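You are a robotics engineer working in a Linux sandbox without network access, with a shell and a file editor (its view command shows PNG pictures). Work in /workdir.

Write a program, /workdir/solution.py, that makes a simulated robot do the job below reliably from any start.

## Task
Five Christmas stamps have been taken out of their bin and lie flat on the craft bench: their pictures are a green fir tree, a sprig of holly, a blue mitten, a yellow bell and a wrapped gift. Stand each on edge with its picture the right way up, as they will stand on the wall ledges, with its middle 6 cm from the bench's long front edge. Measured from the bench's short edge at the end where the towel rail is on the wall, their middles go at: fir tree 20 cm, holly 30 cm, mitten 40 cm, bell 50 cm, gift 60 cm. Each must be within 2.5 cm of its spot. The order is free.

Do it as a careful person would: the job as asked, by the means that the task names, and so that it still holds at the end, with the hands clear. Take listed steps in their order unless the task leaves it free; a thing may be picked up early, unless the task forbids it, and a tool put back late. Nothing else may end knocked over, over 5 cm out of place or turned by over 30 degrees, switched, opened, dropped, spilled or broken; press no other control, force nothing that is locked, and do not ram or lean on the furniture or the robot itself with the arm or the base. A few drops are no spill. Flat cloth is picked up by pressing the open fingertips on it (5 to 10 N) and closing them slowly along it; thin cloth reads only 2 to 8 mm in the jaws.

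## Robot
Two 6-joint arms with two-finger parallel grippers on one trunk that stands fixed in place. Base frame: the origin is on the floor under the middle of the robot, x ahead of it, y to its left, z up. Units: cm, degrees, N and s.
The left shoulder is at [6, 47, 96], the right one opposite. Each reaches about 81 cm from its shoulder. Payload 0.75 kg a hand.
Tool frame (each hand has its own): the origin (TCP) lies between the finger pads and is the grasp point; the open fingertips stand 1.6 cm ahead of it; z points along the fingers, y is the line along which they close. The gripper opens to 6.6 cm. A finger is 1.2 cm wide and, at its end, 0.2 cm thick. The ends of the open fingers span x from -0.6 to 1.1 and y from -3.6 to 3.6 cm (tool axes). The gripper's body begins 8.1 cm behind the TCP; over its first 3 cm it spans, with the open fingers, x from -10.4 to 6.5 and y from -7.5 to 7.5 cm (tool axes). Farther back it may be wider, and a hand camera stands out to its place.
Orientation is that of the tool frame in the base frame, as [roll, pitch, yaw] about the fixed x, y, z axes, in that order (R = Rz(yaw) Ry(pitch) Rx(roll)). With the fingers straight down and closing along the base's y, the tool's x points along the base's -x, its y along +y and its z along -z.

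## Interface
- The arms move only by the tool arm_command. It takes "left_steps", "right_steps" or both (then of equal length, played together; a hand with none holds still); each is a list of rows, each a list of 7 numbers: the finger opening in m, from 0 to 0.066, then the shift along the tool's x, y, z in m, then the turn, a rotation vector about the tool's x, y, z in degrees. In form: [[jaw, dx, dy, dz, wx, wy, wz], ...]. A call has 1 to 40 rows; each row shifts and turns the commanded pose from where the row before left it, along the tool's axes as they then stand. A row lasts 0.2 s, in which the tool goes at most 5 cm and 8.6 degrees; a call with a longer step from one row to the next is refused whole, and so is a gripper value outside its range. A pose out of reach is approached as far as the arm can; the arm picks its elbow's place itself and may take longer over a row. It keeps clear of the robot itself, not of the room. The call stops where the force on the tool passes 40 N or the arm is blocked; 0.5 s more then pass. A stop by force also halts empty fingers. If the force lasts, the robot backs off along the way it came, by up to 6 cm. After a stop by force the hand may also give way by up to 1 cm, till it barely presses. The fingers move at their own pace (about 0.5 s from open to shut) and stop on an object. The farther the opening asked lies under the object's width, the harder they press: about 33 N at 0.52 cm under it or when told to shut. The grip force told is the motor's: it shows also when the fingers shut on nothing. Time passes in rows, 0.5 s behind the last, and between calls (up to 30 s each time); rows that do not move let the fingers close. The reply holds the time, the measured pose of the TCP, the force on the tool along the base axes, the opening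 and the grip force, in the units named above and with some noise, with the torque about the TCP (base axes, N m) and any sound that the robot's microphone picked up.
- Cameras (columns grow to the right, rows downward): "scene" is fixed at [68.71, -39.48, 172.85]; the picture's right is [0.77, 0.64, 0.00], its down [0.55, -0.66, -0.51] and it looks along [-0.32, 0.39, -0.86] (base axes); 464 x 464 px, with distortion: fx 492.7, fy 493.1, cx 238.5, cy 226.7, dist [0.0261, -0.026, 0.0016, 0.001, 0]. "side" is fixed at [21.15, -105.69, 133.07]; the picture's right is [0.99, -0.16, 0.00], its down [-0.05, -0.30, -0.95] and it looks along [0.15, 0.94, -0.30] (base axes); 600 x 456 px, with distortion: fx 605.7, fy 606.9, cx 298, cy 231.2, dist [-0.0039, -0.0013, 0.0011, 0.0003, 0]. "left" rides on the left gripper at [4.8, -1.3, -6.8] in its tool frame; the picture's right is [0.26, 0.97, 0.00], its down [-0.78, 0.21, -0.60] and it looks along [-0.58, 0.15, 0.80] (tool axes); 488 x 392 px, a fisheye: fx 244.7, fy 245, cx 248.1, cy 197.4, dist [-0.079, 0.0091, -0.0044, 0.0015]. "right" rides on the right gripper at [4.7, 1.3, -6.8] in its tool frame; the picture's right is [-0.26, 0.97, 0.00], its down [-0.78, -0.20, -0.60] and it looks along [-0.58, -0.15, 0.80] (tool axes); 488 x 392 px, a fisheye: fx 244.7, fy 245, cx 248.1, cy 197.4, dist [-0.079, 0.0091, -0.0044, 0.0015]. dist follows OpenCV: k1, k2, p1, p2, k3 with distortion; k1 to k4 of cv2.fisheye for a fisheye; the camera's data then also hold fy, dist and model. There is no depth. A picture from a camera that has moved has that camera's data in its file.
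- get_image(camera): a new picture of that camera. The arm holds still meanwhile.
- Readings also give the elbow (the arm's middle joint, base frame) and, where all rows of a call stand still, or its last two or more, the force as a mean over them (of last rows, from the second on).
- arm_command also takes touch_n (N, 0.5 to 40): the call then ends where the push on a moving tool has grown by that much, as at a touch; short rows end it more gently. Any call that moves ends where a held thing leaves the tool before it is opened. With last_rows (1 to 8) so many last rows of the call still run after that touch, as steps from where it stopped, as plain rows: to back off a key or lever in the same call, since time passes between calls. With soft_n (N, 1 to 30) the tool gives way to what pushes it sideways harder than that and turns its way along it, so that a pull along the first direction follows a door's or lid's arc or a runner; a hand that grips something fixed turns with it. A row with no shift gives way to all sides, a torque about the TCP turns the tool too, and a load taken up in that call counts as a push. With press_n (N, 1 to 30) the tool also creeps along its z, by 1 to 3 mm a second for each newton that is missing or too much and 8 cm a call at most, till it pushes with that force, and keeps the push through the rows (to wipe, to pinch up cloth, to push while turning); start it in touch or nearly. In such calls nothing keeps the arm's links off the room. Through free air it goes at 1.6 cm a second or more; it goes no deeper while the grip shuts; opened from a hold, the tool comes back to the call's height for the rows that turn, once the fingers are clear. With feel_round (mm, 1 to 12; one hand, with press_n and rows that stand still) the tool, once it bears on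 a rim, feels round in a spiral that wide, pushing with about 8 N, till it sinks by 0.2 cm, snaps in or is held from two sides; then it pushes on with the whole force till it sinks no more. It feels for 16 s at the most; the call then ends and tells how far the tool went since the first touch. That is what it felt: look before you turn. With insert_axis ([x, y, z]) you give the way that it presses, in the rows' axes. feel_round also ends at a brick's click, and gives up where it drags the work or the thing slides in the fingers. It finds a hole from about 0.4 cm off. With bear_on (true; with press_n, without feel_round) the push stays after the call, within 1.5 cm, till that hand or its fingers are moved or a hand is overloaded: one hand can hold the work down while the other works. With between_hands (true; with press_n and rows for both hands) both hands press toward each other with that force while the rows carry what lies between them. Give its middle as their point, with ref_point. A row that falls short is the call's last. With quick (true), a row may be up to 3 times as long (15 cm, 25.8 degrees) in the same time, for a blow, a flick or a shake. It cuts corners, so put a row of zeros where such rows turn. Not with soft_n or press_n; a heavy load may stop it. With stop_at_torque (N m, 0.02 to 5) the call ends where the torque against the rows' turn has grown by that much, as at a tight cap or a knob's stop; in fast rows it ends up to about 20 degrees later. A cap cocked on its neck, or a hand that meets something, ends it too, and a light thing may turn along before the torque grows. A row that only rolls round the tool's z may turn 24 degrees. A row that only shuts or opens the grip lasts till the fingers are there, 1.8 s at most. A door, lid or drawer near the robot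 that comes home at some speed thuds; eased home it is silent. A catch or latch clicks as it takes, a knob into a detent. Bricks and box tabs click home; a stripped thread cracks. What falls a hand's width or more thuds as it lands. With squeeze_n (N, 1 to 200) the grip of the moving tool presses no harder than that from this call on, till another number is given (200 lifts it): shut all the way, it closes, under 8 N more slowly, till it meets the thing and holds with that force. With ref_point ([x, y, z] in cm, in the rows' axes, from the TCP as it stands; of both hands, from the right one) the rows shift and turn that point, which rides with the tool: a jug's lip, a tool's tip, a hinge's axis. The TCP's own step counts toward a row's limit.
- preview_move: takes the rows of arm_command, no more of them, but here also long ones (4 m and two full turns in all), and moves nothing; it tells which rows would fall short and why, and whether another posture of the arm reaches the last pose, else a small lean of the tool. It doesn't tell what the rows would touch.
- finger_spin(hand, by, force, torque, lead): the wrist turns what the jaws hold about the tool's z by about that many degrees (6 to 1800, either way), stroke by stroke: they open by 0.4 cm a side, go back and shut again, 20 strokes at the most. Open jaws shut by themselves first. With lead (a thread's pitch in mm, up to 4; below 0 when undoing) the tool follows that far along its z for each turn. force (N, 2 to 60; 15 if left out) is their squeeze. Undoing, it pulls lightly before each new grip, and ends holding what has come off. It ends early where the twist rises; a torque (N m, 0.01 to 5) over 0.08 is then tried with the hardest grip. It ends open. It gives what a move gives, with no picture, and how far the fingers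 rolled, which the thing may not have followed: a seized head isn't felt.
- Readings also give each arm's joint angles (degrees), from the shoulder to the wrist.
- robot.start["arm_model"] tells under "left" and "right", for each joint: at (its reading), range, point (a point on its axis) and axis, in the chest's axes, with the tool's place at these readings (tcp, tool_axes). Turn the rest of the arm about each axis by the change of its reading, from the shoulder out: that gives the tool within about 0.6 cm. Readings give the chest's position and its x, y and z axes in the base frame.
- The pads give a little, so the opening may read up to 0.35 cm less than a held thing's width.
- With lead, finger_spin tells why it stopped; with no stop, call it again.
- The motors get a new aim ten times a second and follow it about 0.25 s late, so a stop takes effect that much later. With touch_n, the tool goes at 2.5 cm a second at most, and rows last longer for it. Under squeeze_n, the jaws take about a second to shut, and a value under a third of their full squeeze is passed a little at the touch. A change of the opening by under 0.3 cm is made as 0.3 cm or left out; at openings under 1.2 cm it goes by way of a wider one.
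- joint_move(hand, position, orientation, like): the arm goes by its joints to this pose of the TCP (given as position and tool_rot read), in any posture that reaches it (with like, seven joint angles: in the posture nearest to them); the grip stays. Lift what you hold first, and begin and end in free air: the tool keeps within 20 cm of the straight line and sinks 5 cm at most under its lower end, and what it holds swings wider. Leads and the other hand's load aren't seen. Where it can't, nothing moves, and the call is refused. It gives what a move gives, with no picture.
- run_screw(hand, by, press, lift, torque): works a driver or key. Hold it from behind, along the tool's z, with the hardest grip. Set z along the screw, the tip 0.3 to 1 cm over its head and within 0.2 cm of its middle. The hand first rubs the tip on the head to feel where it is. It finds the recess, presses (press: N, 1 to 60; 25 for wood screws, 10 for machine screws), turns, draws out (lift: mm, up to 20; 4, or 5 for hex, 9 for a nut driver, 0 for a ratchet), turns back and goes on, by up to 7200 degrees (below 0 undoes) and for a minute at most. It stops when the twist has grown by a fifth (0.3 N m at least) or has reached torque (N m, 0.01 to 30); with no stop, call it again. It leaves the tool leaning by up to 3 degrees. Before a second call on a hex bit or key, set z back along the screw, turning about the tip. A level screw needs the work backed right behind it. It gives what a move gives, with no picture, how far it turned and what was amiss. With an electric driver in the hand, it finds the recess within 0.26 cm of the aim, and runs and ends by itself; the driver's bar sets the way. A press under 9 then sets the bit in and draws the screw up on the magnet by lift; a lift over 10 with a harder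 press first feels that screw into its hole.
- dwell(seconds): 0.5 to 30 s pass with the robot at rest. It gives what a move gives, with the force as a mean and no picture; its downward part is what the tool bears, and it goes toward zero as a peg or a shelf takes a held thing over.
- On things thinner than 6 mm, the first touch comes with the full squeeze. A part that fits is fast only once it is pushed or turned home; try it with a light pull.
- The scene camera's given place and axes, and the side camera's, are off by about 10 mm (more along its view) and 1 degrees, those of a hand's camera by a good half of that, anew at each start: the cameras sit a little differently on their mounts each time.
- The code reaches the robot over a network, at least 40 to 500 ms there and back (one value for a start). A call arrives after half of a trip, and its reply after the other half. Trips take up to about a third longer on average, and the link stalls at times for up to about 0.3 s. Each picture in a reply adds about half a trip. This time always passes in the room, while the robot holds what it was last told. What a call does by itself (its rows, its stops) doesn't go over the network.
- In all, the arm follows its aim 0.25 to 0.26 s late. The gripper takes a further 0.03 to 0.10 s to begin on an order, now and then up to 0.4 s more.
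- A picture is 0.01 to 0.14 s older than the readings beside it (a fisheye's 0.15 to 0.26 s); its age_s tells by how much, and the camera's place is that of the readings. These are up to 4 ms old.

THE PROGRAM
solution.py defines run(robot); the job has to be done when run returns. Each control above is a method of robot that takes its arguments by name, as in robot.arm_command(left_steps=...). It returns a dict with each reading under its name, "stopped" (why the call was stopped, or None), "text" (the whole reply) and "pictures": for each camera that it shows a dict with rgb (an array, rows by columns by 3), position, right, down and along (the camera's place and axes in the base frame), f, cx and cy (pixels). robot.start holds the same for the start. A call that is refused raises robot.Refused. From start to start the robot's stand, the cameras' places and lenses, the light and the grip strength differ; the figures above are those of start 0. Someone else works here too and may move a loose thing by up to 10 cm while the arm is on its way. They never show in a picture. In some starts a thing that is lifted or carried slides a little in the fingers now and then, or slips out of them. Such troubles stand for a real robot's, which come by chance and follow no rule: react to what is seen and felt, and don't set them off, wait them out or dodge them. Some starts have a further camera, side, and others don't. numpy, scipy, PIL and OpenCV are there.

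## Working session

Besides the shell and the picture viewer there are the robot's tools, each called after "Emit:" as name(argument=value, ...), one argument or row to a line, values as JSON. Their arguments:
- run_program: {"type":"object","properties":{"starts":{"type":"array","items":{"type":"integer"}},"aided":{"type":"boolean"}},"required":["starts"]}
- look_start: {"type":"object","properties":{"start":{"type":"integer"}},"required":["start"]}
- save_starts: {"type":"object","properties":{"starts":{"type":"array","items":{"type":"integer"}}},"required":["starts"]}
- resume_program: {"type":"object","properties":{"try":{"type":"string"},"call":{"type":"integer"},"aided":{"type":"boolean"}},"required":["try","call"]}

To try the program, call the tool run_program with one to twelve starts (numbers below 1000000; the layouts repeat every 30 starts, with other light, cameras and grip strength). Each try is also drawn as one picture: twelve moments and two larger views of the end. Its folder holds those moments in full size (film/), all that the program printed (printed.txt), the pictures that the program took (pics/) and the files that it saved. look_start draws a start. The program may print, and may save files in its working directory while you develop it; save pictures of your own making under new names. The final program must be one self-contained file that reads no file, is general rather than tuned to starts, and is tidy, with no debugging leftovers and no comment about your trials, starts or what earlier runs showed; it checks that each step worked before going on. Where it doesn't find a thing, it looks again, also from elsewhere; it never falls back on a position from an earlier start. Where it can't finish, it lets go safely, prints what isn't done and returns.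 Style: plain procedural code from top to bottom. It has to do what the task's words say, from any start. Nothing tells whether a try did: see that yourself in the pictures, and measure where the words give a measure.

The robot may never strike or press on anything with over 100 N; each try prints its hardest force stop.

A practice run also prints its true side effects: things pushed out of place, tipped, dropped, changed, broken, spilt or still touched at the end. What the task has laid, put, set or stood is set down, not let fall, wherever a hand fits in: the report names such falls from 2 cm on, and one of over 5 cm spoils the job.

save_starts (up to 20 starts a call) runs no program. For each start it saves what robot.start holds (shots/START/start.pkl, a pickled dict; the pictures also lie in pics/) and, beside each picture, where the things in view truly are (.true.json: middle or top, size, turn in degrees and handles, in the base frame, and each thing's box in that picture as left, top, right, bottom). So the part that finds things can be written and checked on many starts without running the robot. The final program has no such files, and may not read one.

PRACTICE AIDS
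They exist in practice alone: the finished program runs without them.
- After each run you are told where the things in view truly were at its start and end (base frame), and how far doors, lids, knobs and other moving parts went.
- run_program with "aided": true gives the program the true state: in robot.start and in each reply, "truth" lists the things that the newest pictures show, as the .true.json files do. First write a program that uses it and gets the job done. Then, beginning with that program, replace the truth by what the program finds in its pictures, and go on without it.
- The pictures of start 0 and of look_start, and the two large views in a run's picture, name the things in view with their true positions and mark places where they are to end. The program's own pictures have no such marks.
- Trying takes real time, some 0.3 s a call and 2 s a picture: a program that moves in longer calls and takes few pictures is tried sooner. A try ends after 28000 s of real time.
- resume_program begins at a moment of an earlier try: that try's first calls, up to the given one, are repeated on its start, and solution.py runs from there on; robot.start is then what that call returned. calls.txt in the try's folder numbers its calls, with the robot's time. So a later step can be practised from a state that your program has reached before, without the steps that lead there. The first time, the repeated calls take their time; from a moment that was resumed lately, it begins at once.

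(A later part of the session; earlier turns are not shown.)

View /workdir/view/scenes0.png

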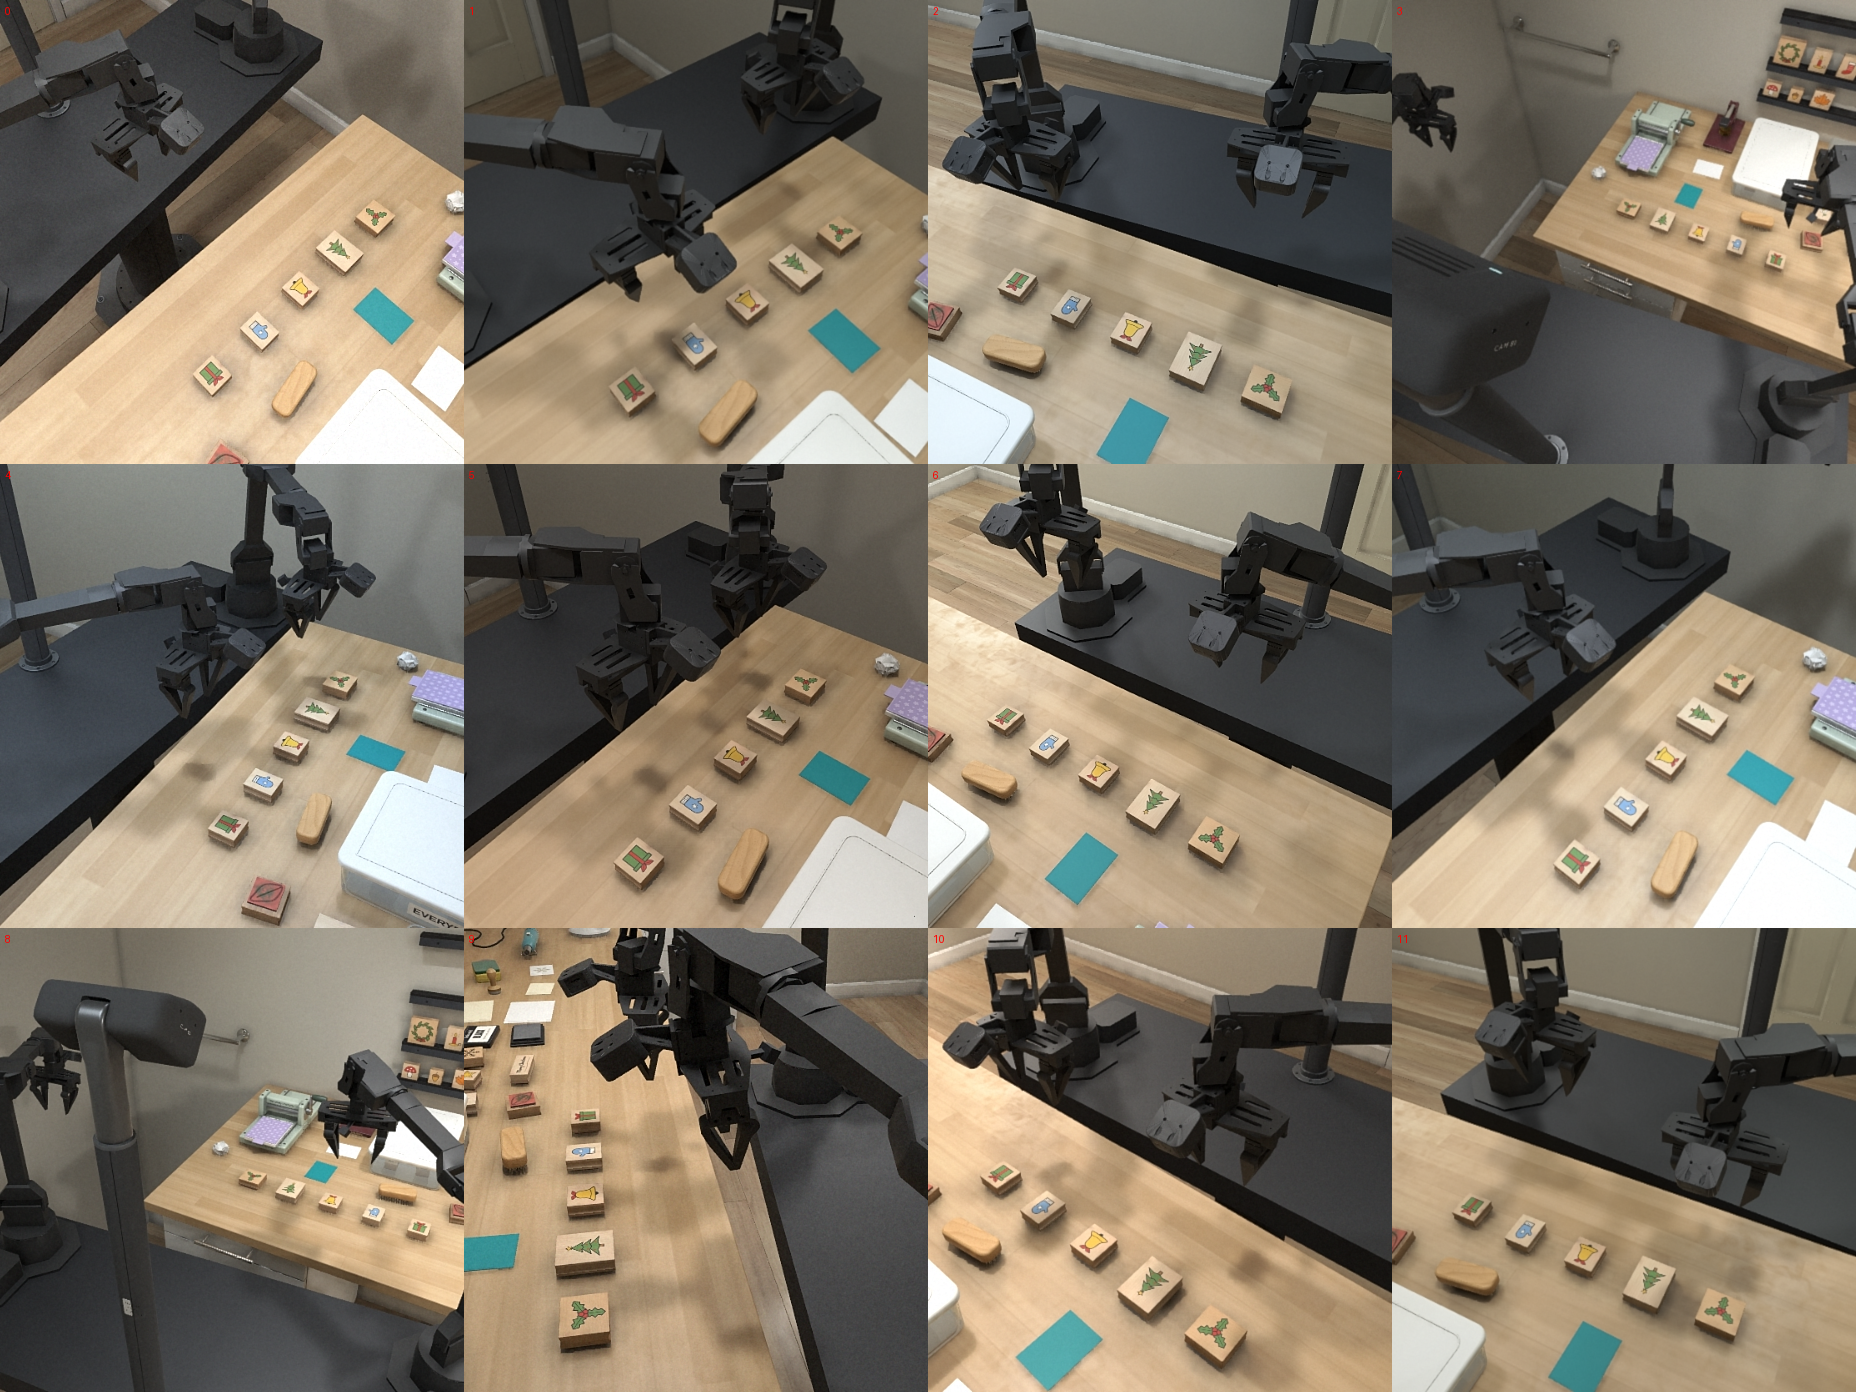

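View /workdir/view/scenes1.png

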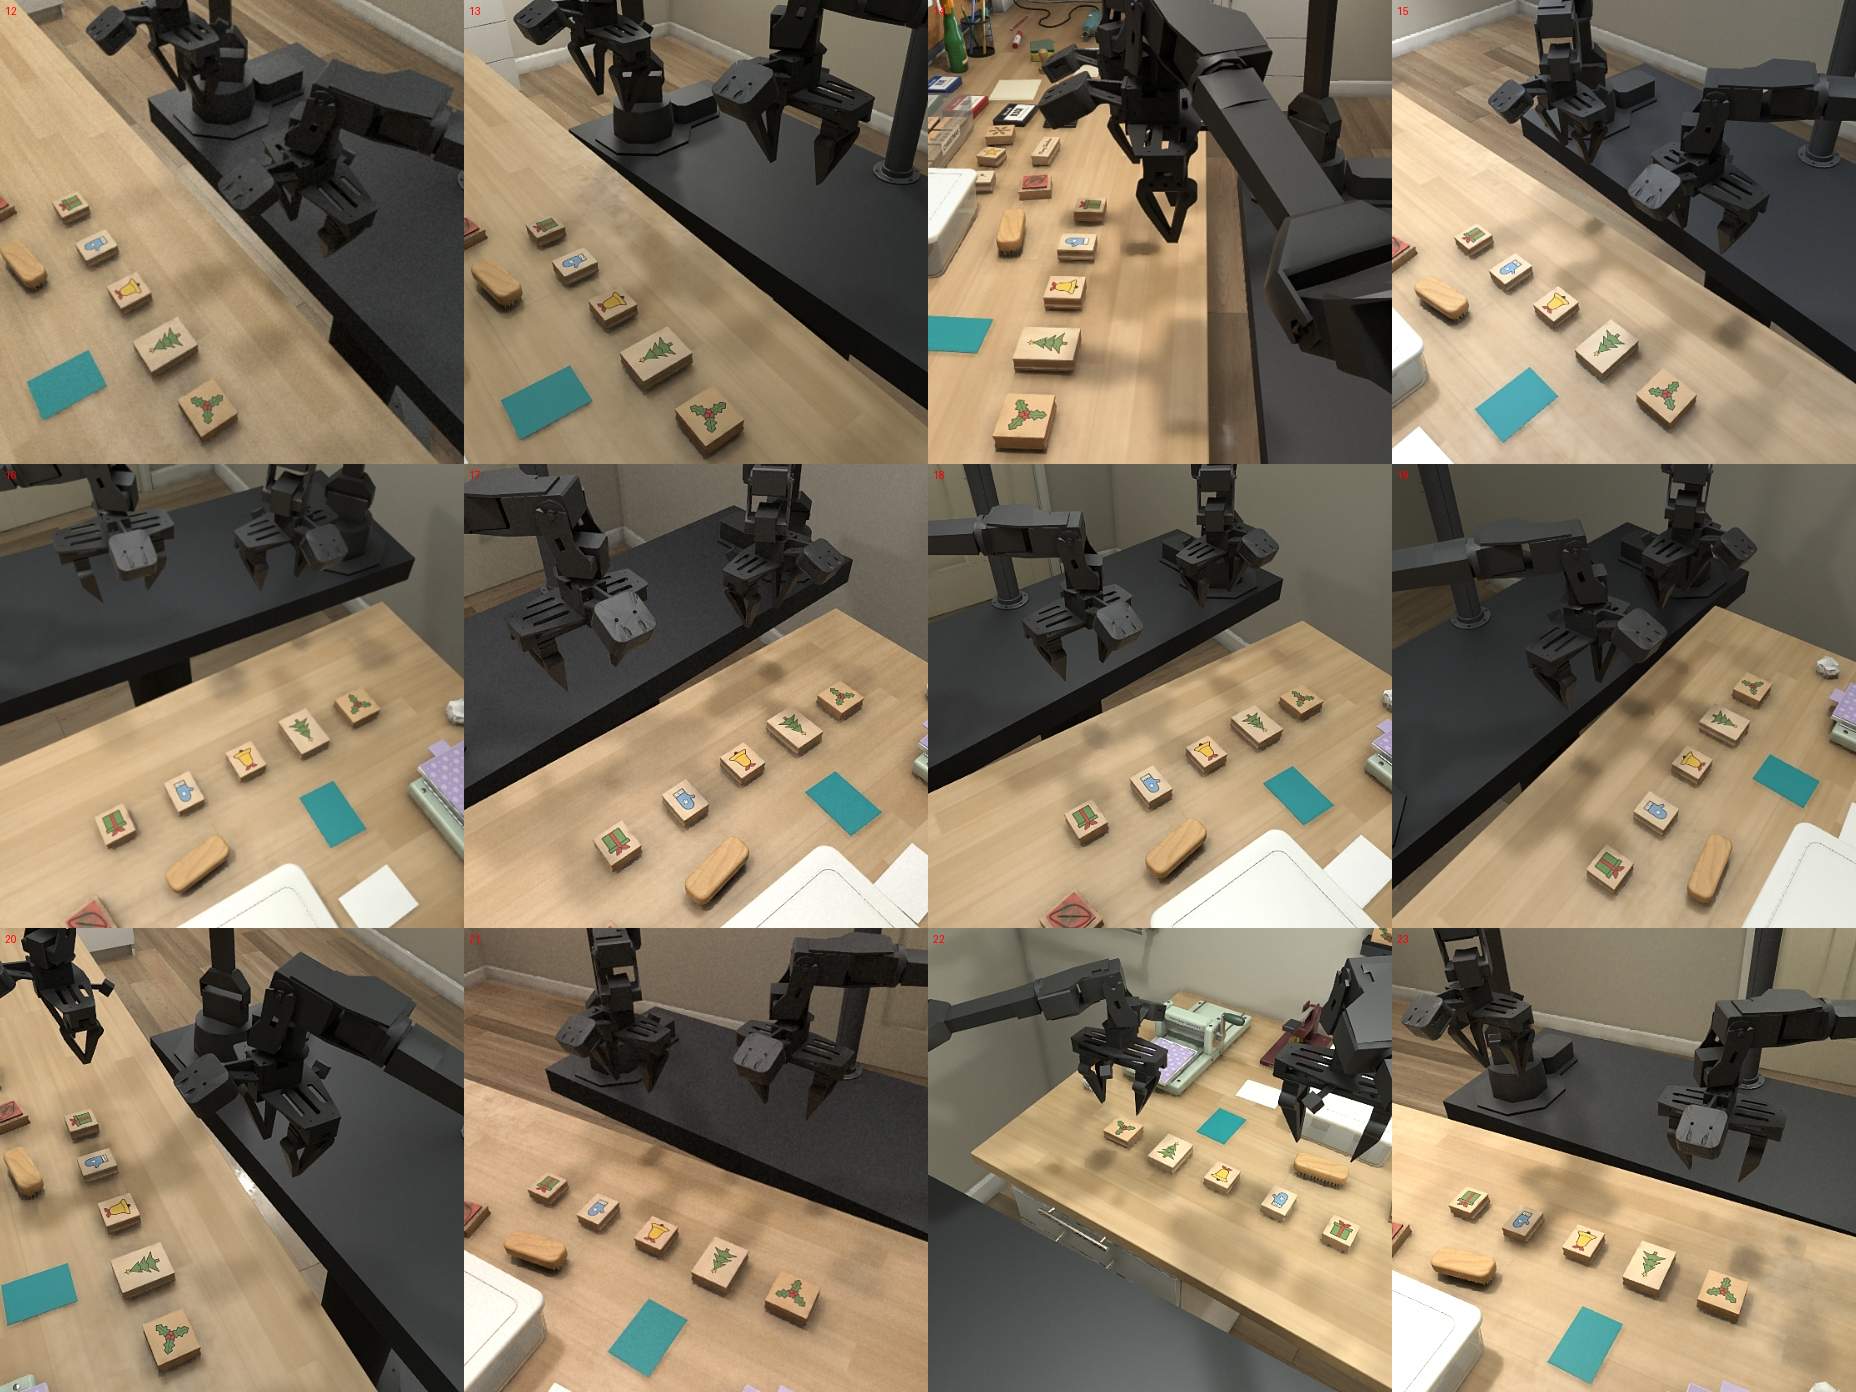

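```bash
cd /workdir && cat > dev/mont.py <<'E'
import pickle
from PIL import Image, ImageDraw
im=Image.new('RGB',(600*3,456*2))
for i,s in enumerate([1,3,8,9,14,22]):
    d=pickle.load(open(f'shots/{s}/start.pkl','rb'))
    p=Image.fromarray(d['pictures']['side']['rgb'])
    ImageDraw.Draw(p).text((5,5),str(s),fill=(255,0,0))
    im.paste(p,((i%3)*600,(i//3)*456))
im.save('view/sides.png')
for s in range(0,40,3):
    d=pickle.load(open(f'shots/{s}/start.pkl','rb'))
    print(s,[(c,p['rgb'].shape[:2],p['f'],p['cx'],p['cy'],p['dist'].tolist()) for c,p in d['pictures'].items() if c in('right',)], d['pictures']['side']['position'])
    import numpy as np
    from scipy.spatial.transform import Rotation as Ro
    for h in('left','right'):
        R=Ro.from_euler('xyz',d[h+'_tool_rot'],degrees=True).as_matrix(); p=d['pictures'][h]
        print('    ',h,np.round(R.T@(p['position']-d[h+'_position']),2),np.round(R.T@p['along'],3),np.round(R.T@p['right'],3))
E
python3 dev/mont.py
```

```text
0 [('right', (392, 488), 244.7, 248.1, 197.4, [-0.079, 0.0091, -0.0044, 0.0015])] [  21.15 -105.69  133.07]
     left [ 4.86 -1.24 -6.79] [-0.578  0.153  0.802] [ 0.255  0.967 -0.   ]
     right [ 4.67  1.3  -6.82] [-0.577 -0.152  0.802] [-0.255  0.967  0.   ]
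3 [('right', (392, 488), 244.7, 248.1, 197.4, [-0.079, 0.0091, -0.0044, 0.0015])] [ 52.63 -78.82 140.16]
     left [ 4.85 -1.22 -6.8 ] [-0.576  0.153  0.803] [ 0.257  0.966 -0.   ]
     right [ 4.66  1.28 -6.82] [-0.577 -0.153  0.802] [-0.256  0.967  0.001]
6 [('right', (392, 488), 244.7, 248.1, 197.4, [-0.079, 0.0091, -0.0044, 0.0015])] [ 12.9  -84.01 130.3 ]
     left [ 4.39 -1.07 -6.12] [-0.577  0.154  0.802] [ 0.257  0.966 -0.001]
     right [ 4.67  1.28 -6.82] [-0.577 -0.152  0.802] [-0.254  0.967  0.   ]
9 [('right', (392, 488), 244.7, 248.1, 197.4, [-0.079, 0.0091, -0.0044, 0.0015])] [ 84.43 -62.34 120.68]
     left [ 4.83 -1.22 -6.76] [-0.577  0.153  0.802] [0.256 0.967 0.   ]
     right [ 4.69  1.27 -6.81] [-0.577 -0.151  0.802] [-0.255  0.967 -0.001]
12 [('right', (392, 488), 244.7, 248.1, 197.4, [-0.079, 0.0091, -0.0044, 0.0015])] [  9.24 -84.81 117.76]
     left [ 4.86 -1.25 -6.8 ] [-0.577  0.152  0.803] [0.256 0.967 0.001]
     right [ 4.72  1.29 -6.84] [-0.578 -0.153  0.802] [-0.256  0.967 -0.   ]
15 [('right', (392, 488), 244.7, 248.1, 197.4, [-0.079, 0.0091, -0.0044, 0.0015])] [-22.46 -54.05 127.21]
     left [ 4.84 -1.22 -6.77] [-0.577  0.151  0.803] [0.256 0.967 0.002]
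     right [ 4.72  1.29 -6.82] [-0.576 -0.155  0.803] [-0.257  0.966  0.002]
18 [('right', (392, 488), 244.7, 248.1, 197.4, [-0.079, 0.0091, -0.0044, 0.0015])] [ 23.49  75.95 122.54]
     left [ 4.88 -1.23 -6.75] [-0.576  0.151  0.803] [0.255 0.967 0.002]
     right [ 4.69  1.28 -6.82] [-0.576 -0.154  0.803] [-0.257  0.966  0.001]
21 [('right', (392, 488), 244.7, 248.1, 197.4, [-0.079, 0.0091, -0.0044, 0.0015])] [  9.35  72.08 113.93]
     left [ 4.84 -1.21 -6.75] [-0.576  0.154  0.803] [ 0.257  0.966 -0.001]
     right [ 4.7   1.29 -6.81] [-0.577 -0.151  0.803] [-0.255  0.967 -0.001]
24 [('right', (392, 488), 244.7, 248.1, 197.4, [-0.079, 0.0091, -0.0044, 0.0015])] [ 34.95 -85.9  115.26]
     left [ 4.84 -1.23 -6.8 ] [-0.577  0.152  0.802] [0.257 0.967 0.001]
     right [ 4.68  1.29 -6.82] [-0.577 -0.155  0.802] [-0.256  0.967  0.002]
27 [('right', (392, 488), 244.7, 248.1, 197.4, [-0.079, 0.0091, -0.0044, 0.0015])] [ 90.15  48.77 123.97]
     left [ 4.85 -1.21 -6.74] [-0.577  0.153  0.802] [ 0.256  0.967 -0.   ]
     right [ 4.7  1.3 -6.8] [-0.578 -0.152  0.802] [-0.255  0.967  0.   ]
30 [('right', (392, 488), 244.7, 248.1, 197.4, [-0.079, 0.0091, -0.0044, 0.0015])] [ 13.36 -70.65 117.79]
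     left [ 4.84 -1.24 -6.77] [-0.577  0.152  0.803] [ 0.254  0.967 -0.001]
     right [ 4.8   1.33 -6.74] [-0.576 -0.153  0.803] [-0.257  0.967 -0.   ]
33 [('right', (392, 488), 244.7, 248.1, 197.4, [-0.079, 0.0091, -0.0044, 0.0015])] [ 37.24 -87.42 129.46]
     left [ 4.81 -1.25 -6.77] [-0.576  0.153  0.803] [ 0.256  0.967 -0.001]
     right [ 4.68  1.29 -6.81] [-0.577 -0.153  0.802] [-0.257  0.966 -0.   ]
36 [('right', (392, 488), 244.7, 248.1, 197.4, [-0.079, 0.0091, -0.0044, 0.0015])] [ 24.95 -83.44 127.53]
     left [ 4.87 -1.22 -6.77] [-0.577  0.153  0.802] [ 0.256  0.967 -0.   ]
     right [ 4.69  1.3  -6.82] [-0.577 -0.152  0.803] [-0.256  0.967 -0.   ]
39 [('right', (392, 488), 244.7, 248.1, 197.4, [-0.079, 0.0091, -0.0044, 0.0015])] [ 63.03  55.82 132.93]
     left [ 4.86 -1.23 -6.77] [-0.576  0.153  0.803] [0.257 0.966 0.   ]
     right [ 4.72  1.32 -6.78] [-0.575 -0.153  0.803] [-0.255  0.967  0.002]
```

View /workdir/view/sides.png

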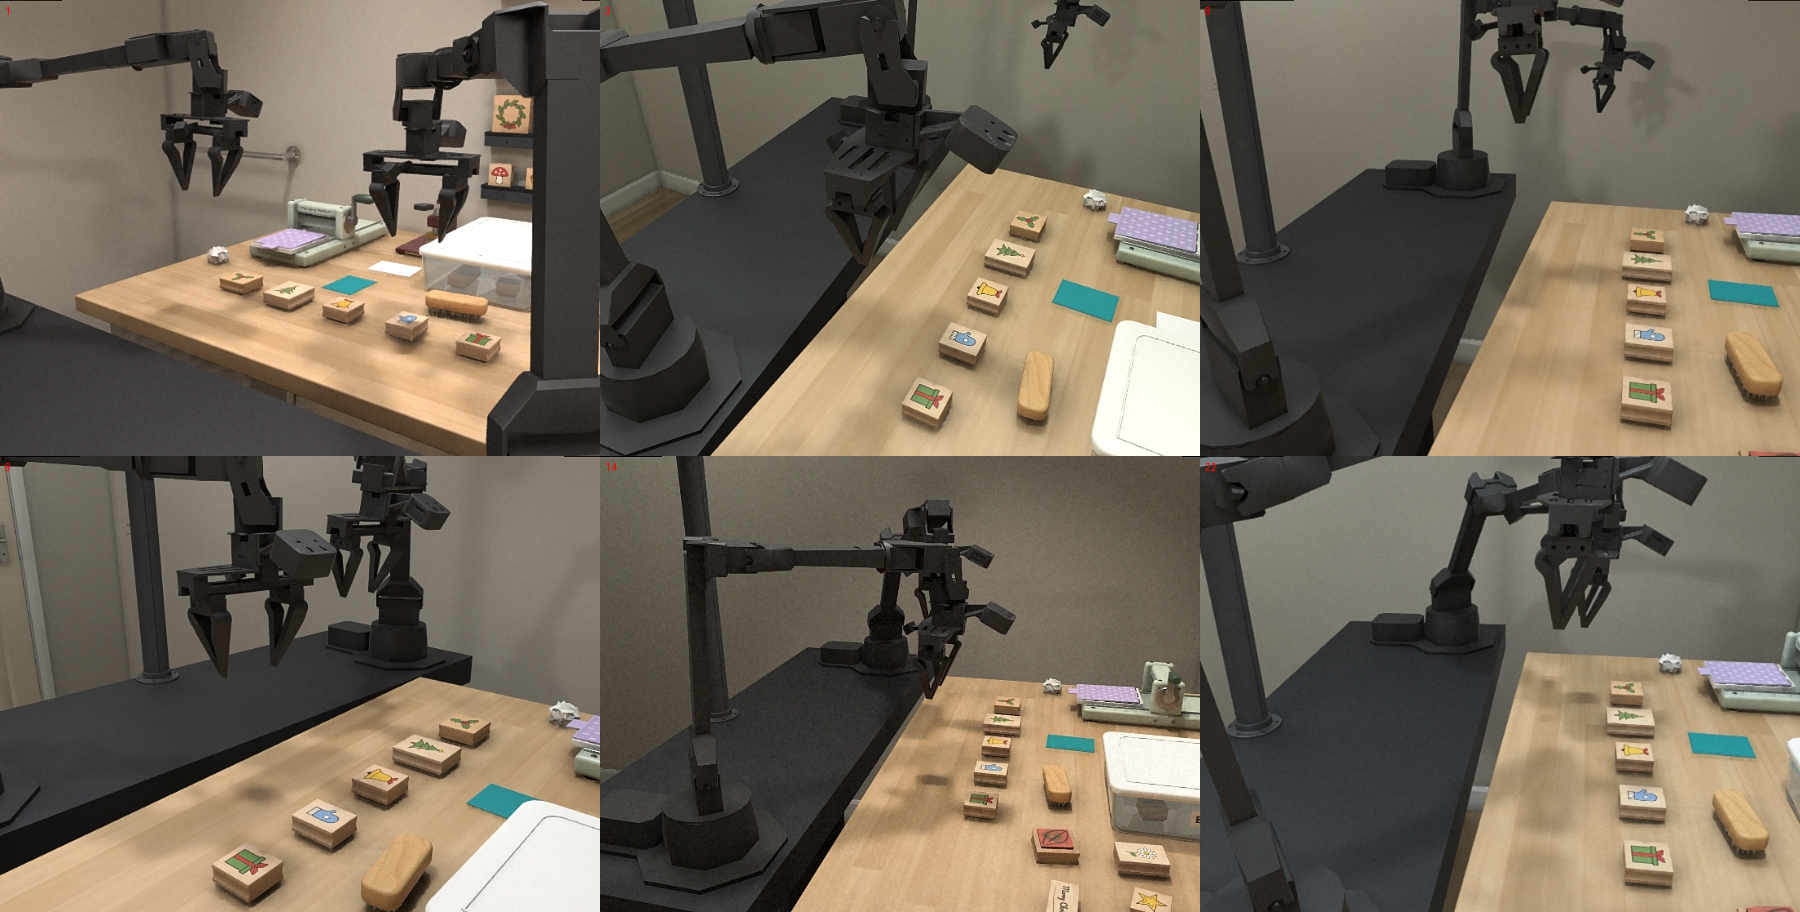

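```bash
cd /workdir && ls && cat > dev/lib0.py <<'E'
import numpy as np, cv2, pickle, json
from scipy.spatial.transform import Rotation as Rot
def pose(R,p):
    T=np.eye(4); T[:3,:3]=R; T[:3,3]=p; return T
def rot(axis,deg): return Rot.from_euler(axis,deg,degrees=True).as_matrix()
def tool_pose(r,h): return pose(rot('xyz',r[h+'_tool_rot']),r[h+'_position'])
DOWN=np.diag([-1.,1,-1])
def hand_rot(out=0,yaw=0,side=0):
    return rot('z',yaw)@rot('x',side)@rot('y',-out)@DOWN
def cam_pose(p):
    R=np.array([p['right'],p['down'],p['along']],float).T
    u,_,vt=np.linalg.svd(R); return pose(u@vt,p['position'])
def project(p,X):
    x,y,z=X[...,0],X[...,1],X[...,2]; d=p['dist']
    if p['model']=='fisheye':
        r=np.hypot(x,y)+1e-9; t=np.arctan2(r,z); t2=t*t
        s=t*(1+t2*(d[0]+t2*(d[1]+t2*(d[2]+t2*d[3]))))/r
        u,v=x*s,y*s
    else:
        a,b=x/z,y/z; r2=a*a+b*b; k=1+r2*(d[0]+r2*(d[1]+r2*d[4]))
        u=a*k+2*d[2]*a*b+d[3]*(r2+2*a*a); v=b*k+d[2]*(r2+2*b*b)+2*d[3]*a*b
    return np.stack([p['f']*u+p['cx'],p['fy']*v+p['cy']],-1)
def apply(T,X): return X@T[:3,:3].T+T[:3,3]
def fk_model(m,q):
    T=np.eye(4)
    for a,at,pt,ax in zip(q,m['at'],m['point'],m['axis']):
        ax=np.array(ax); 
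        if not ax.any(): continue
        R=Rot.from_rotvec(np.radians(a-at)*ax/np.linalg.norm(ax)).as_matrix()
        T=T@pose(R,np.array(pt)-R@pt)
    T=T@pose(np.array(m['tool_axes']).T,m['tcp']); T[2,3]+=96
    return T
E
python3 - <<'E'
import sys; sys.path.insert(0,'/workdir/dev')
from lib0 import *
np.set_printoptions(precision=3,suppress=True)
d=pickle.load(open('/workdir/shots/0/start.pkl','rb'))
for h in('left','right'):
    m=d['arm_model'][h]
    print(h,fk_model(m,m['at']),tool_pose(d,h))
    for q in ([0,0,0,0,0,0,0],[0,0,0,90,0,0,0],[0,0,0,90,0,90,0],[10,0,0,90,0,0,0],[0,10,0,90,0,0,0],[0,0,0,90,10,90,0],[0,0,0,90,0,90,10]):
        T=fk_model(m,q); print(q,T[:3,3],T[:3,0],T[:3,2])
E
```

```text
dev
pics
shots
start0
view
left [[ -1.     -0.002  -0.027  33.24 ]
 [ -0.001   1.     -0.023  71.09 ]
 [  0.027  -0.023  -0.999 102.15 ]
 [  0.      0.      0.      1.   ]] [[ -1.     -0.002  -0.028  33.27 ]
 [ -0.002   1.     -0.023  71.08 ]
 [  0.028  -0.023  -0.999 102.15 ]
 [  0.      0.      0.      1.   ]]
[0, 0, 0, 0, 0, 0, 0] [ 11.947  47.    175.969] [ 1.    -0.001  0.001] [-0.001  0.     1.   ]
[0, 0, 0, 90, 0, 0, 0] [ 61.93   47.002 126.009] [ 0.001 -0.001 -1.   ] [1.    0.    0.001]
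[0, 0, 0, 90, 0, 90, 0] [ 41.965  46.999 106.028] [-1.    -0.001 -0.001] [ 0.001 -0.    -1.   ]
[10, 0, 0, 90, 0, 0, 0] [ 61.081  37.29  126.009] [ 0.001 -0.001 -1.   ] [ 0.985 -0.174  0.001]
[0, 10, 0, 90, 0, 0, 0] [ 66.291  47.002 115.84 ] [-0.173 -0.001 -0.985] [ 0.985  0.    -0.173]
[0, 0, 0, 90, 10, 90, 0] [ 41.965  43.531 106.331] [-1.    -0.001 -0.001] [ 0.001 -0.174 -0.985]
[0, 0, 0, 90, 0, 90, 10] [ 41.965  47.    106.028] [-0.985 -0.174 -0.001] [ 0.001  0.    -1.   ]
right [[ -1.     -0.001  -0.009  27.   ]
 [ -0.001   1.     -0.009 -10.48 ]
 [  0.009  -0.009  -1.    109.32 ]
 [  0.      0.      0.      1.   ]] [[ -1.     -0.     -0.009  26.98 ]
 [ -0.      1.     -0.009 -10.49 ]
 [  0.009  -0.009  -1.    109.32 ]
 [  0.      0.      0.      1.   ]]
[0, 0, 0, 0, 0, 0, 0] [ 11.942 -47.003 175.963] [1.    0.001 0.001] [-0.001  0.     1.   ]
[0, 0, 0, 90, 0, 0, 0] [ 61.925 -47.006 126.013] [ 0.001  0.001 -1.   ] [ 1.    -0.     0.001]
[0, 0, 0, 90, 0, 90, 0] [ 41.963 -47.003 106.032] [-1.     0.001 -0.001] [ 0.001  0.    -1.   ]
[10, 0, 0, 90, 0, 0, 0] [ 61.076 -37.294 126.013] [ 0.001  0.001 -1.   ] [0.985 0.174 0.001]
[0, 10, 0, 90, 0, 0, 0] [ 66.287 -47.006 115.846] [-0.173  0.001 -0.985] [ 0.985 -0.    -0.173]
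[0, 0, 0, 90, 10, 90, 0] [ 41.963 -43.535 106.335] [-1.     0.001 -0.001] [ 0.001  0.174 -0.985]
[0, 0, 0, 90, 0, 90, 10] [ 41.963 -47.003 106.032] [-0.985  0.174 -0.001] [ 0.001 -0.    -1.   ]
```

```bash
cd /workdir && cat >> dev/lib0.py <<'E'
SH={'left':np.array([6,47,96.]),'right':np.array([6,-47,96.])}
def ik(h,T):
    w=T[:3,3]-19.97*T[:3,2]-SH[h]; d=np.linalg.norm(w); L1,L2=30.585,30.
    c=(d*d-L1*L1-L2*L2)/(2*L1*L2)
    if abs(c)>1: return None
    b=np.arccos(c); a=np.arctan2(np.hypot(w[0],w[1]),w[2])-np.arctan2(L2*np.sin(b),L1+L2*np.cos(b))
    q0=np.degrees(np.arctan2(w[1],w[0])); q1=np.degrees(a)-11.23; q3=np.degrees(b)+11.23
    W=Rot.from_matrix((rot('z',q0)@rot('y',q1+q3)).T@T[:3,:3]).as_euler('ZYZ',degrees=True)
    s=1 if h=='right' else -1
    return np.array([s*q0,q1,0,q3,s*W[0],W[1],s*W[2]])
def rows_to(A,B,jaw,step=3.0,turn=6.0):
    D=np.linalg.inv(A)@B; rv=Rot.from_matrix(D[:3,:3]).as_rotvec(degrees=True)
    n=int(max(1,np.ceil(np.linalg.norm(D[:3,3])/step),np.ceil(np.linalg.norm(rv)/turn)))
    out=[]
    for i in range(n):
        R=Rot.from_rotvec(rv*i/n,degrees=True).as_matrix()
        out.append([jaw/100,*(R.T@D[:3,3]/n/100),*(rv/n)])
    return [[float(v) for v in r] for r in out]
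def diff(A,B):
    return np.round(B[:3,3]-A[:3,3],2),np.round(Rot.from_matrix(B[:3,:3]@A[:3,:3].T).as_rotvec(degrees=True),1)
E
cat > dev/exp1.py <<'E'
def run(robot):
    np.set_printoptions(precision=2,suppress=True)
    r=robot.start; log=[]
    print(r.keys())
    truth={t['name']:t for t in r['truth']} if isinstance(r['truth'],list) else r['truth']
    print(str(r['truth'])[:600])
    cmd={h:tool_pose(r,h) for h in SH}
    def go(h,T,tag,pic=True):
        rows=rows_to(cmd[h],T,6.6)+[[.066,0,0,0,0,0,0]]
        r=robot.arm_command(**{h+'_steps':rows}); cmd[h]=T
        print(tag,r['t'],r['stopped'],diff(T,tool_pose(r,h)),r[h+'_contact_force'],r[h+'_joint angles'],ik(h,T),list(r.get('pictures',{})))
        if pic:
            r=robot.get_image(camera=h); log.append((tag,h,T,dict(r)))
        return r
    for i in range(2):
        r=robot.arm_command(right_steps=[[.066,0,0,0,0,0,0]]); print(r['right_position'],list(r.get('pictures',{})))
    print(r['text'])
    go('left',pose(hand_rot(0),[25,25,108]),'park')
    for h,names in (('right',['gift','mitten','bell']),('left',['holly','fir'])):
        for n in names:
            c=np.array(truth[n+' stamp']['centre'])
            for out,back in ((0,12),(0,5),(-15,5),(-30,10),(-30,4),(20,5)):
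                R=hand_rot(out); T=pose(R,c-back*R[:,2])
                if ik(h,T) is None or ik(h,T)[3]<25: continue
                go(h,T,f'{n}_{out}_{back}')
        go(h,pose(hand_rot(0),[25,-25 if h=='right' else 25,108]),'park')
    pickle.dump((dict(robot.start),log),open('log.pkl','wb'))
E
cat dev/lib0.py dev/exp1.py > solution.py
```

```text
(no output)
```

Emit:
run_program(
  starts=[1],
  aided=true,
)

```text
start 1: the program ran to its end; ended at 50 s after 56 calls; force stops 0; side effects: none; picture: runs/003_start1/film.png
truly, at the start (base frame, cm): fir stamp middle [40.1, 4.3, 87.2], turned -91.0 degrees; holly stamp middle [40.3, 15.3, 87.2], turned -91.0 degrees; mitten stamp middle [40.0, -17.7, 87.2], turned -91.0 degrees; bell stamp middle [39.9, -6.7, 87.2], turned -91.0 degrees; gift stamp middle [39.6, -28.7, 87.2], turned -91.0 degrees; stamp brush middle [50.8, -20.8, 87.7], turned -83.0 degrees; leaf stamp middle [50.6, -36.8, 87.2], turned -81.0 degrees; small card middle [53.5, 0.7, 86.1], turned -3.0 degrees; button stamp middle [64.8, -24.4, 87.6], turned 7.0 degrees; thanks stamp middle [66.3, -15.9, 87.6], turned 2.0 degrees; daisy stamp middle [61.6, -37.9, 87.2], turned -86.0 degrees; crumpled paper middle [49.8, 30.1, 87.8], turned -91.0 degrees; greeting stamp middle [51.5, -50.8, 87.2], turned -95.0 degrees; bin lid middle [73.8, -20.5, 93.2], turned -1.0 degrees; embossing plate middle [60.8, 20.1, 90.3], turned to -1.0 degrees (shut -1.0, open 98.0); small card middle [67.0, -1.4, 86.1], turned -88.0 degrees
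truly, at the end (base frame, cm): fir stamp middle [40.1, 4.3, 87.2], turned -91.0 degrees; holly stamp middle [40.2, 15.3, 87.2], turned -91.0 degrees; mitten stamp middle [40.0, -17.7, 87.2], turned -91.0 degrees; bell stamp middle [39.9, -6.7, 87.2], turned -91.0 degrees; gift stamp middle [32.3, -25.1, 87.2], turned -92.0 degrees; stamp brush middle [50.8, -20.8, 87.7], turned -83.0 degrees; crumpled paper middle [49.8, 30.1, 87.8], turned -91.0 degrees; leaf stamp middle [50.6, -36.8, 87.2], turned -81.0 degrees; embossing plate middle [60.8, 20.1, 90.3], turned to -1.0 degrees (shut -1.0, open 98.0); press bed middle [61.6, 20.1, 89.5], slid to 0.0 (shut 0.0, open 20.0); greeting stamp middle [51.5, -50.8, 87.2], turned -95.0 degrees; small card middle [53.5, 0.7, 86.1], turned -3.0 degrees; daisy stamp middle [61.6, -37.9, 87.2], turned -86.0 degrees; button stamp middle [64.8, -24.4, 87.6], turned 7.0 degrees; top paper cabinet drawer middle [54.2, 14.7, 75.6], slid to 0.0 (shut 0.0, open 60.5)
truly, parts that move: embossing plate turns from -1 (shut) to 98 (open) degrees: -1 at the start, -1 to -1 on the way, -1 at the end; top paper cabinet drawer slides from 0 (shut) to 605 (open) mm: 0 at the start, 0 to 0 on the way, 0 at the end; press bed slides from 0 (shut) to 200 (open) mm: 0 at the start, 0 to 0 on the way, 0 at the end; press crank turns from 0 (shut) to 1440 (open) degrees: 0 at the start, 0 to 0 on the way, 0 at the end; press roller turns from 0 (shut) to 360 (open) degrees: 0 at the start, 0 to 0 on the way, 0 at the end
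6.94  0.   47.75  0.   95.3  49.93] []
bell_0_5 26.6 None (array([-0.03, -0.09,  0.84]), array([ 0.3, -0.6,  0. ])) [4.2, 3.4, 6.3] [50.0, 36.4, 0.0, 60.5, -0.2, 82.5, 50.0] [49.93 37.36  0.   60.42 -0.   82.22 49.93] []
bell_-15_5 28.0 None (array([-0.03,  0.03,  0.24]), array([ 0.1, -0.3, -0.1])) [-22.3, -21.4, -5.3] [45.1, 50.6, 0.0, 37.2, 10.7, 102.4, 46.5] [ 44.96  50.97   0.    37.01  10.8  102.54  46.33] []
bell_20_5 30.0 None (array([ 0.06, -0.06, -1.24]), array([-1.2,  0.8, -0.1])) [12.9, 18.5, -0.7] [57.7, 29.0, 0.0, 80.1, -19.0, 62.7, 65.2] [ 57.82  27.35   0.    80.59 -19.06  62.43  65.28] []
park 32.9 None (array([ 0.4 ,  0.37, -0.37]), array([-0.1, -0.4,  0.2])) [9.3, 10.5, 4.4] [49.3, -12.0, 0.0, 100.0, -0.3, 91.9, 49.1] [ 49.18 -12.91   0.   100.24  -0.    92.67  49.18] []
holly_0_12 35.1 None (array([-0.15,  0.01,  0.22]), array([-0.3,  0.1, -0.1])) [-15.8, 13.0, -5.9] [42.8, 21.7, 0.0, 72.7, 0.3, 85.5, 42.6] [42.74 22.09  0.   72.48 -0.   85.44 42.74] []
holly_0_5 36.5 None (array([ 0.05, -0.18,  0.75]), array([-0.6, -0.3, -0.1])) [1.8, -1.1, 6.4] [42.8, 24.2, 0.0, 81.3, 0.3, 73.9, 42.6] [42.74 24.73  0.   81.9  -0.   73.37 42.74] []
holly_-15_5 38.0 None (array([-0.16, -0.02,  0.33]), array([-0.2,  0. , -0.1])) [-18.2, 12.9, -3.4] [37.9, 34.8, 0.0, 65.9, 9.3, 91.1, 37.0] [37.87 35.28  0.   65.73  9.14 90.92 37.06] []
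holly_-30_4 39.4 None (array([-0.1 , -0.01,  0.2 ]), array([-0.3, -0.1, -0.1])) [-25.3, 15.6, -2.3] [34.4, 47.6, 0.0, 49.4, 17.5, 107.4, 35.9] [ 34.41  48.15   0.    48.79  17.26 107.76  36.09] []
holly_20_5 42.0 None (array([ 0.01, -0.02, -1.02]), array([0.7, 1. , 0. ])) [12.6, -13.3, -2.6] [50.8, 16.7, 0.0, 99.5, -18.8, 53.5, 60.6] [ 50.9   15.31   0.    99.73 -19.25  53.62  60.85] []
fir_0_12 43.9 None (array([0.03, 0.13, 0.31]), array([-0.4, -0. ,  0.2])) [-19.6, 24.8, -9.7] [51.2, 43.8, 0.0, 34.7, 0.3, 101.2, 51.4] [ 51.39  44.34   0.    34.37  -0.   101.3   51.39] []
fir_0_5 45.3 None (array([ 0.04, -0.09, -1.  ]), array([0.7, 0.9, 0.2])) [16.6, -19.1, 3.1] [51.3, 44.3, 0.0, 49.8, 0.3, 87.0, 51.4] [51.39 42.64  0.   50.92  0.   86.44 51.39] []
fir_20_5 47.0 None (array([ 0.  , -0.01, -1.45]), array([ 0.9,  1.2, -0.1])) [12.9, -21.4, -0.7] [58.9, 33.3, 0.0, 73.0, -18.1, 65.6, 65.0] [ 59.1   31.59   0.    73.42 -18.8   65.6   65.51] []
park 49.8 None (array([ 0.11, -0.49, -0.34]), array([-0.1,  0. , -0. ])) [9.6, -12.2, 5.0] [49.6, -12.1, 0.0, 100.1, 0.1, 92.0, 49.6] [ 49.18 -12.91   0.   100.24  -0.    92.67  49.18] []
```

```bash
cd /workdir && ls runs/003_start1 runs/003_start1/pics | head -40; head -c 4500 runs/003_start1/printed.txt; python3 - <<'E'
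import pickle
from PIL import Image, ImageDraw
st,log=pickle.load(open('/workdir/runs/003_start1/log.pkl','rb'))
sel=[l for l in log if l[0] in('gift_0_12','mitten_0_12','mitten_0_5','mitten_-30_4','bell_-15_5','bell_20_5','holly_0_12','holly_-30_4','fir_0_5')]
im=Image.new('RGB',(488*3,392*3))
for i,l in enumerate(sel):
    p=Image.fromarray(l[3]['pictures'][l[1]]['rgb']); ImageDraw.Draw(p).text((5,5),l[0],fill=(255,0,0))
    im.paste(p,((i%3)*488,(i//3)*392))
im.save('/workdir/view/a.png')
E
```

```text
runs/003_start1:
calls.txt
film
film.png
log.pkl
pics
printed.txt
solution.py

runs/003_start1/pics:
000_left.json
000_left.png
000_right.json
000_right.png
000_scene.json
000_scene.png
000_side.json
000_side.png
004_left.json
004_left.png
006_right.json
006_right.png
009_right.json
009_right.png
011_right.json
011_right.png
013_right.json
013_right.png
015_right.json
015_right.png
018_right.json
018_right.png
020_right.json
020_right.png
022_right.json
022_right.png
024_right.json
024_right.png
027_right.json
027_right.png
dict_keys(['stopped', 'text', 't', 'left_position', 'left_tool_rot', 'left_contact_force', 'left_moment', 'left_gripper_width', 'left_finger_force', 'left_joint angles', 'left_elbow', 'right_position', 'right_tool_rot', 'right_contact_force', 'right_moment', 'right_gripper_width', 'right_finger_force', 'right_joint angles', 'right_elbow', 'chest position', 'chest axes', 'truth', 'pictures', 'arm_model'])
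[{'name': 'fir stamp', 'centre': [40.1, 4.3, 87.2], 'size': [5.6, 2.4, 7.2], 'yaw': -91.0, 'tilt': 90, 'foot_top_z': [86.0, 88.4]}, {'name': 'holly stamp', 'centre': [40.3, 15.3, 87.2], 'size': [5.8, 2.4, 5.4], 'yaw': -91.0, 'tilt': 90, 'foot_top_z': [86.0, 88.4]}, {'name': 'mitten stamp', 'centre': [40.0, -17.7, 87.2], 'size': [4.4, 2.4, 5.4], 'yaw': -91.0, 'tilt': 90, 'foot_top_z': [86.0, 88.4]}, {'name': 'bell stamp', 'centre': [39.9, -6.7, 87.2], 'size': [4.8, 2.4, 5.0], 'yaw': -91.0, 'tilt': 90, 'foot_top_z': [86.0, 88.4]}, {'name': 'gift stamp', 'centre': [39.6, -28.7, 87.2], 'size': [4.
[36.45, -20.45, 103.46] []
[36.45, -20.45, 103.46] []
t: 1.5
left_position: [27.19, 10.24, 107.63]
left_tool_rot: [179.3, -0.4, -180.0]
left_contact_force: [0.4, -0.7, -0.4]
left_mean force: [-0.11, -0.16, 0.27]
left_moment: [-0.06, -0.15, 0.03]
left_gripper_width: 6.6
left_finger_force: 0.1
left_joint angles: [60.0, 13.8, 0.0, 68.7, 0.0, 98.2, 60.0]
left_elbow: [12.51, 35.81, 123.71]
right_position: [36.45, -20.45, 103.46]
right_tool_rot: [-179.5, -0.6, -179.9]
right_contact_force: [-4.8, -2.5, -3.9]
right_mean force: [-4.07, -3.09, -4.01]
right_moment: [0.2, -0.36, 0.0]
right_gripper_width: 6.6
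right_finger_force: 0.1
right_joint angles: [41.1, 9.3, 0.0, 83.1, 0.0, 88.5, 40.9]
right_elbow: [14.09, -40.0, 124.7]
right joints allow a turn about the tool's z of: [130.0, -210.0]
chest position: [0.02, -0.01, 95.99]
chest axes: [[1.0, 0.0, 0.0], [0.0, 1.0, 0.0], [0.0, 0.0, 1.0]]
park 3.3 None (array([-0.01, -0.18, -0.23]), array([ 0.4,  0.5, -0.1])) [8.5, -11.3, 6.7] [49.3, -12.2, 0.0, 100.0, 0.2, 92.9, 49.2] [ 49.18 -12.91   0.   100.24  -0.    92.67  49.18] []
gift_0_12 4.9 None (array([ 0.23,  0.25, -0.48]), array([-0.5,  1.2,  0.2])) [14.9, 8.7, 2.3] [28.7, 7.3, 0.0, 94.9, 0.1, 79.2, 28.5] [28.57  5.66  0.   96.06 -0.   78.28 28.57] []
gift_0_5 6.3 None (array([0.2 , 0.26, 0.93]), array([ 0.4, -0.5,  0.2])) [2.2, 2.6, 6.6] [28.7, 9.2, 0.0, 103.4, 0.1, 66.8, 28.4] [ 28.57   9.73   0.   104.67   0.    65.6   28.57] []
gift_-15_5 7.8 None (array([-0.21,  0.03,  0.27]), array([ 0.4, -0.4, -0. ])) [-16.3, -5.8, -3.1] [24.6, 19.6, 0.0, 91.1, 6.4, 82.5, 22.9] [24.55 20.38  0.   90.58  6.22 82.78 23.02] []
gift_-30_10 9.2 None (array([-0.09,  0.07,  0.37]), array([ 0.4, -0.4,  0.1])) [-21.8, -7.4, -5.3] [20.7, 34.6, 0.0, 62.6, 11.1, 110.4, 21.8] [ 20.64  35.24   0.    62.26  10.85 110.55  21.91] []
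gift_-30_4 10.7 None (array([-0.05, -0.15, -0.82]), array([-0.3,  1.4, -0.2])) [19.9, 8.1, -2.2] [21.6, 33.4, 0.0, 77.9, 11.0, 98.2, 20.5] [21.87 32.01  0.   78.11 10.84 97.92 20.68] []
gift_20_5 13.3 None (array([ 0.12,  0.04, -0.42]), array([-0.2,  1. , -0.1])) [12.6, 8.0, -0.5] [35.8, -0.2, 0.0, 121.6, -16.1, 44.3, 45.9] [ 36.14  -1.22   0.   122.23 -16.92  43.88  46.83] []
mitten_0_12 15.1 None (array([ 0.04, -0.17,  0.25]), array([-0. , -0.5, -0.2])) [-13.8, -12.3, -5.7] [40.7, 17.8, 0.0, 78.5, -0.3, 83.3, 40.8] [40.75 18.31  0.   78.27  0.   83.42 40.75] []
mitten_0_5 16.6 None (array([0.23, 0.  , 0.87]), array([ 0.4, -0.8,  0. ])) [2.8, 3.0, 7.3] [40.7, 20.6, 0.0, 86.7, -0.3, 71.8, 40.7] [40.75 21.34  0.   87.34  0.   71.32 40.75] []
mitten_-15_5 18.0 None (array([-0.08, -0.02,  0.36]), array([ 0.1, -0.3,  0.2])) [-16.3, -12.1, -4.0] [36.0, 31.1, 0.0, 72.2, 8.6, 88.7, 34.7] [35.91 31.64  0.   72.04  8.73 88.58 34.75] []
mitten_-30_10 19.4 None (array([-0.05,  0.03,  0.39]), array([ 0.2, -0.4,  0.2])) [-28.0, -15.6, -6.6] [31.0, 51.3, 0.0, 32.0, 17.4, 121.4, 36.6] [ 30.89  51.8    0.    31.91  17.5  121.42  36.72] []
mitten_-30_4 20.7 None (array([-0.13, -0.11, -1.27]), array([-0.9,  1.3, -0.2])) [24.5, 14.8, -1.3] [32.4, 45.3, 0.0, 57.1, 16.2, 104.6, 33.1] [ 32.5   43.76   0.    56.97  16.12 104.65  33.07] []
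mitten_20_5 23.3 None (array([ 0.03, -0.03, -0.68]), array([-0.7,  0.7, -0.2])) [11.1, 12.3, -1.1] [48.9, 13.0, 0.0, 104.5, -19.0, 51.7, 59.3] [ 49.01  11.89   0.   104.78 -19.26  51.52  59.5 ] []
bell_0_12 25.1 None (array([-0.04, -0.1 ,  0.32]), array([ 0.1, -0.5, -0.1])) [-16.9, -20.6, -9.2] [50.0, 36.3, 0.0, 48.3, -0.3, 95.0
```

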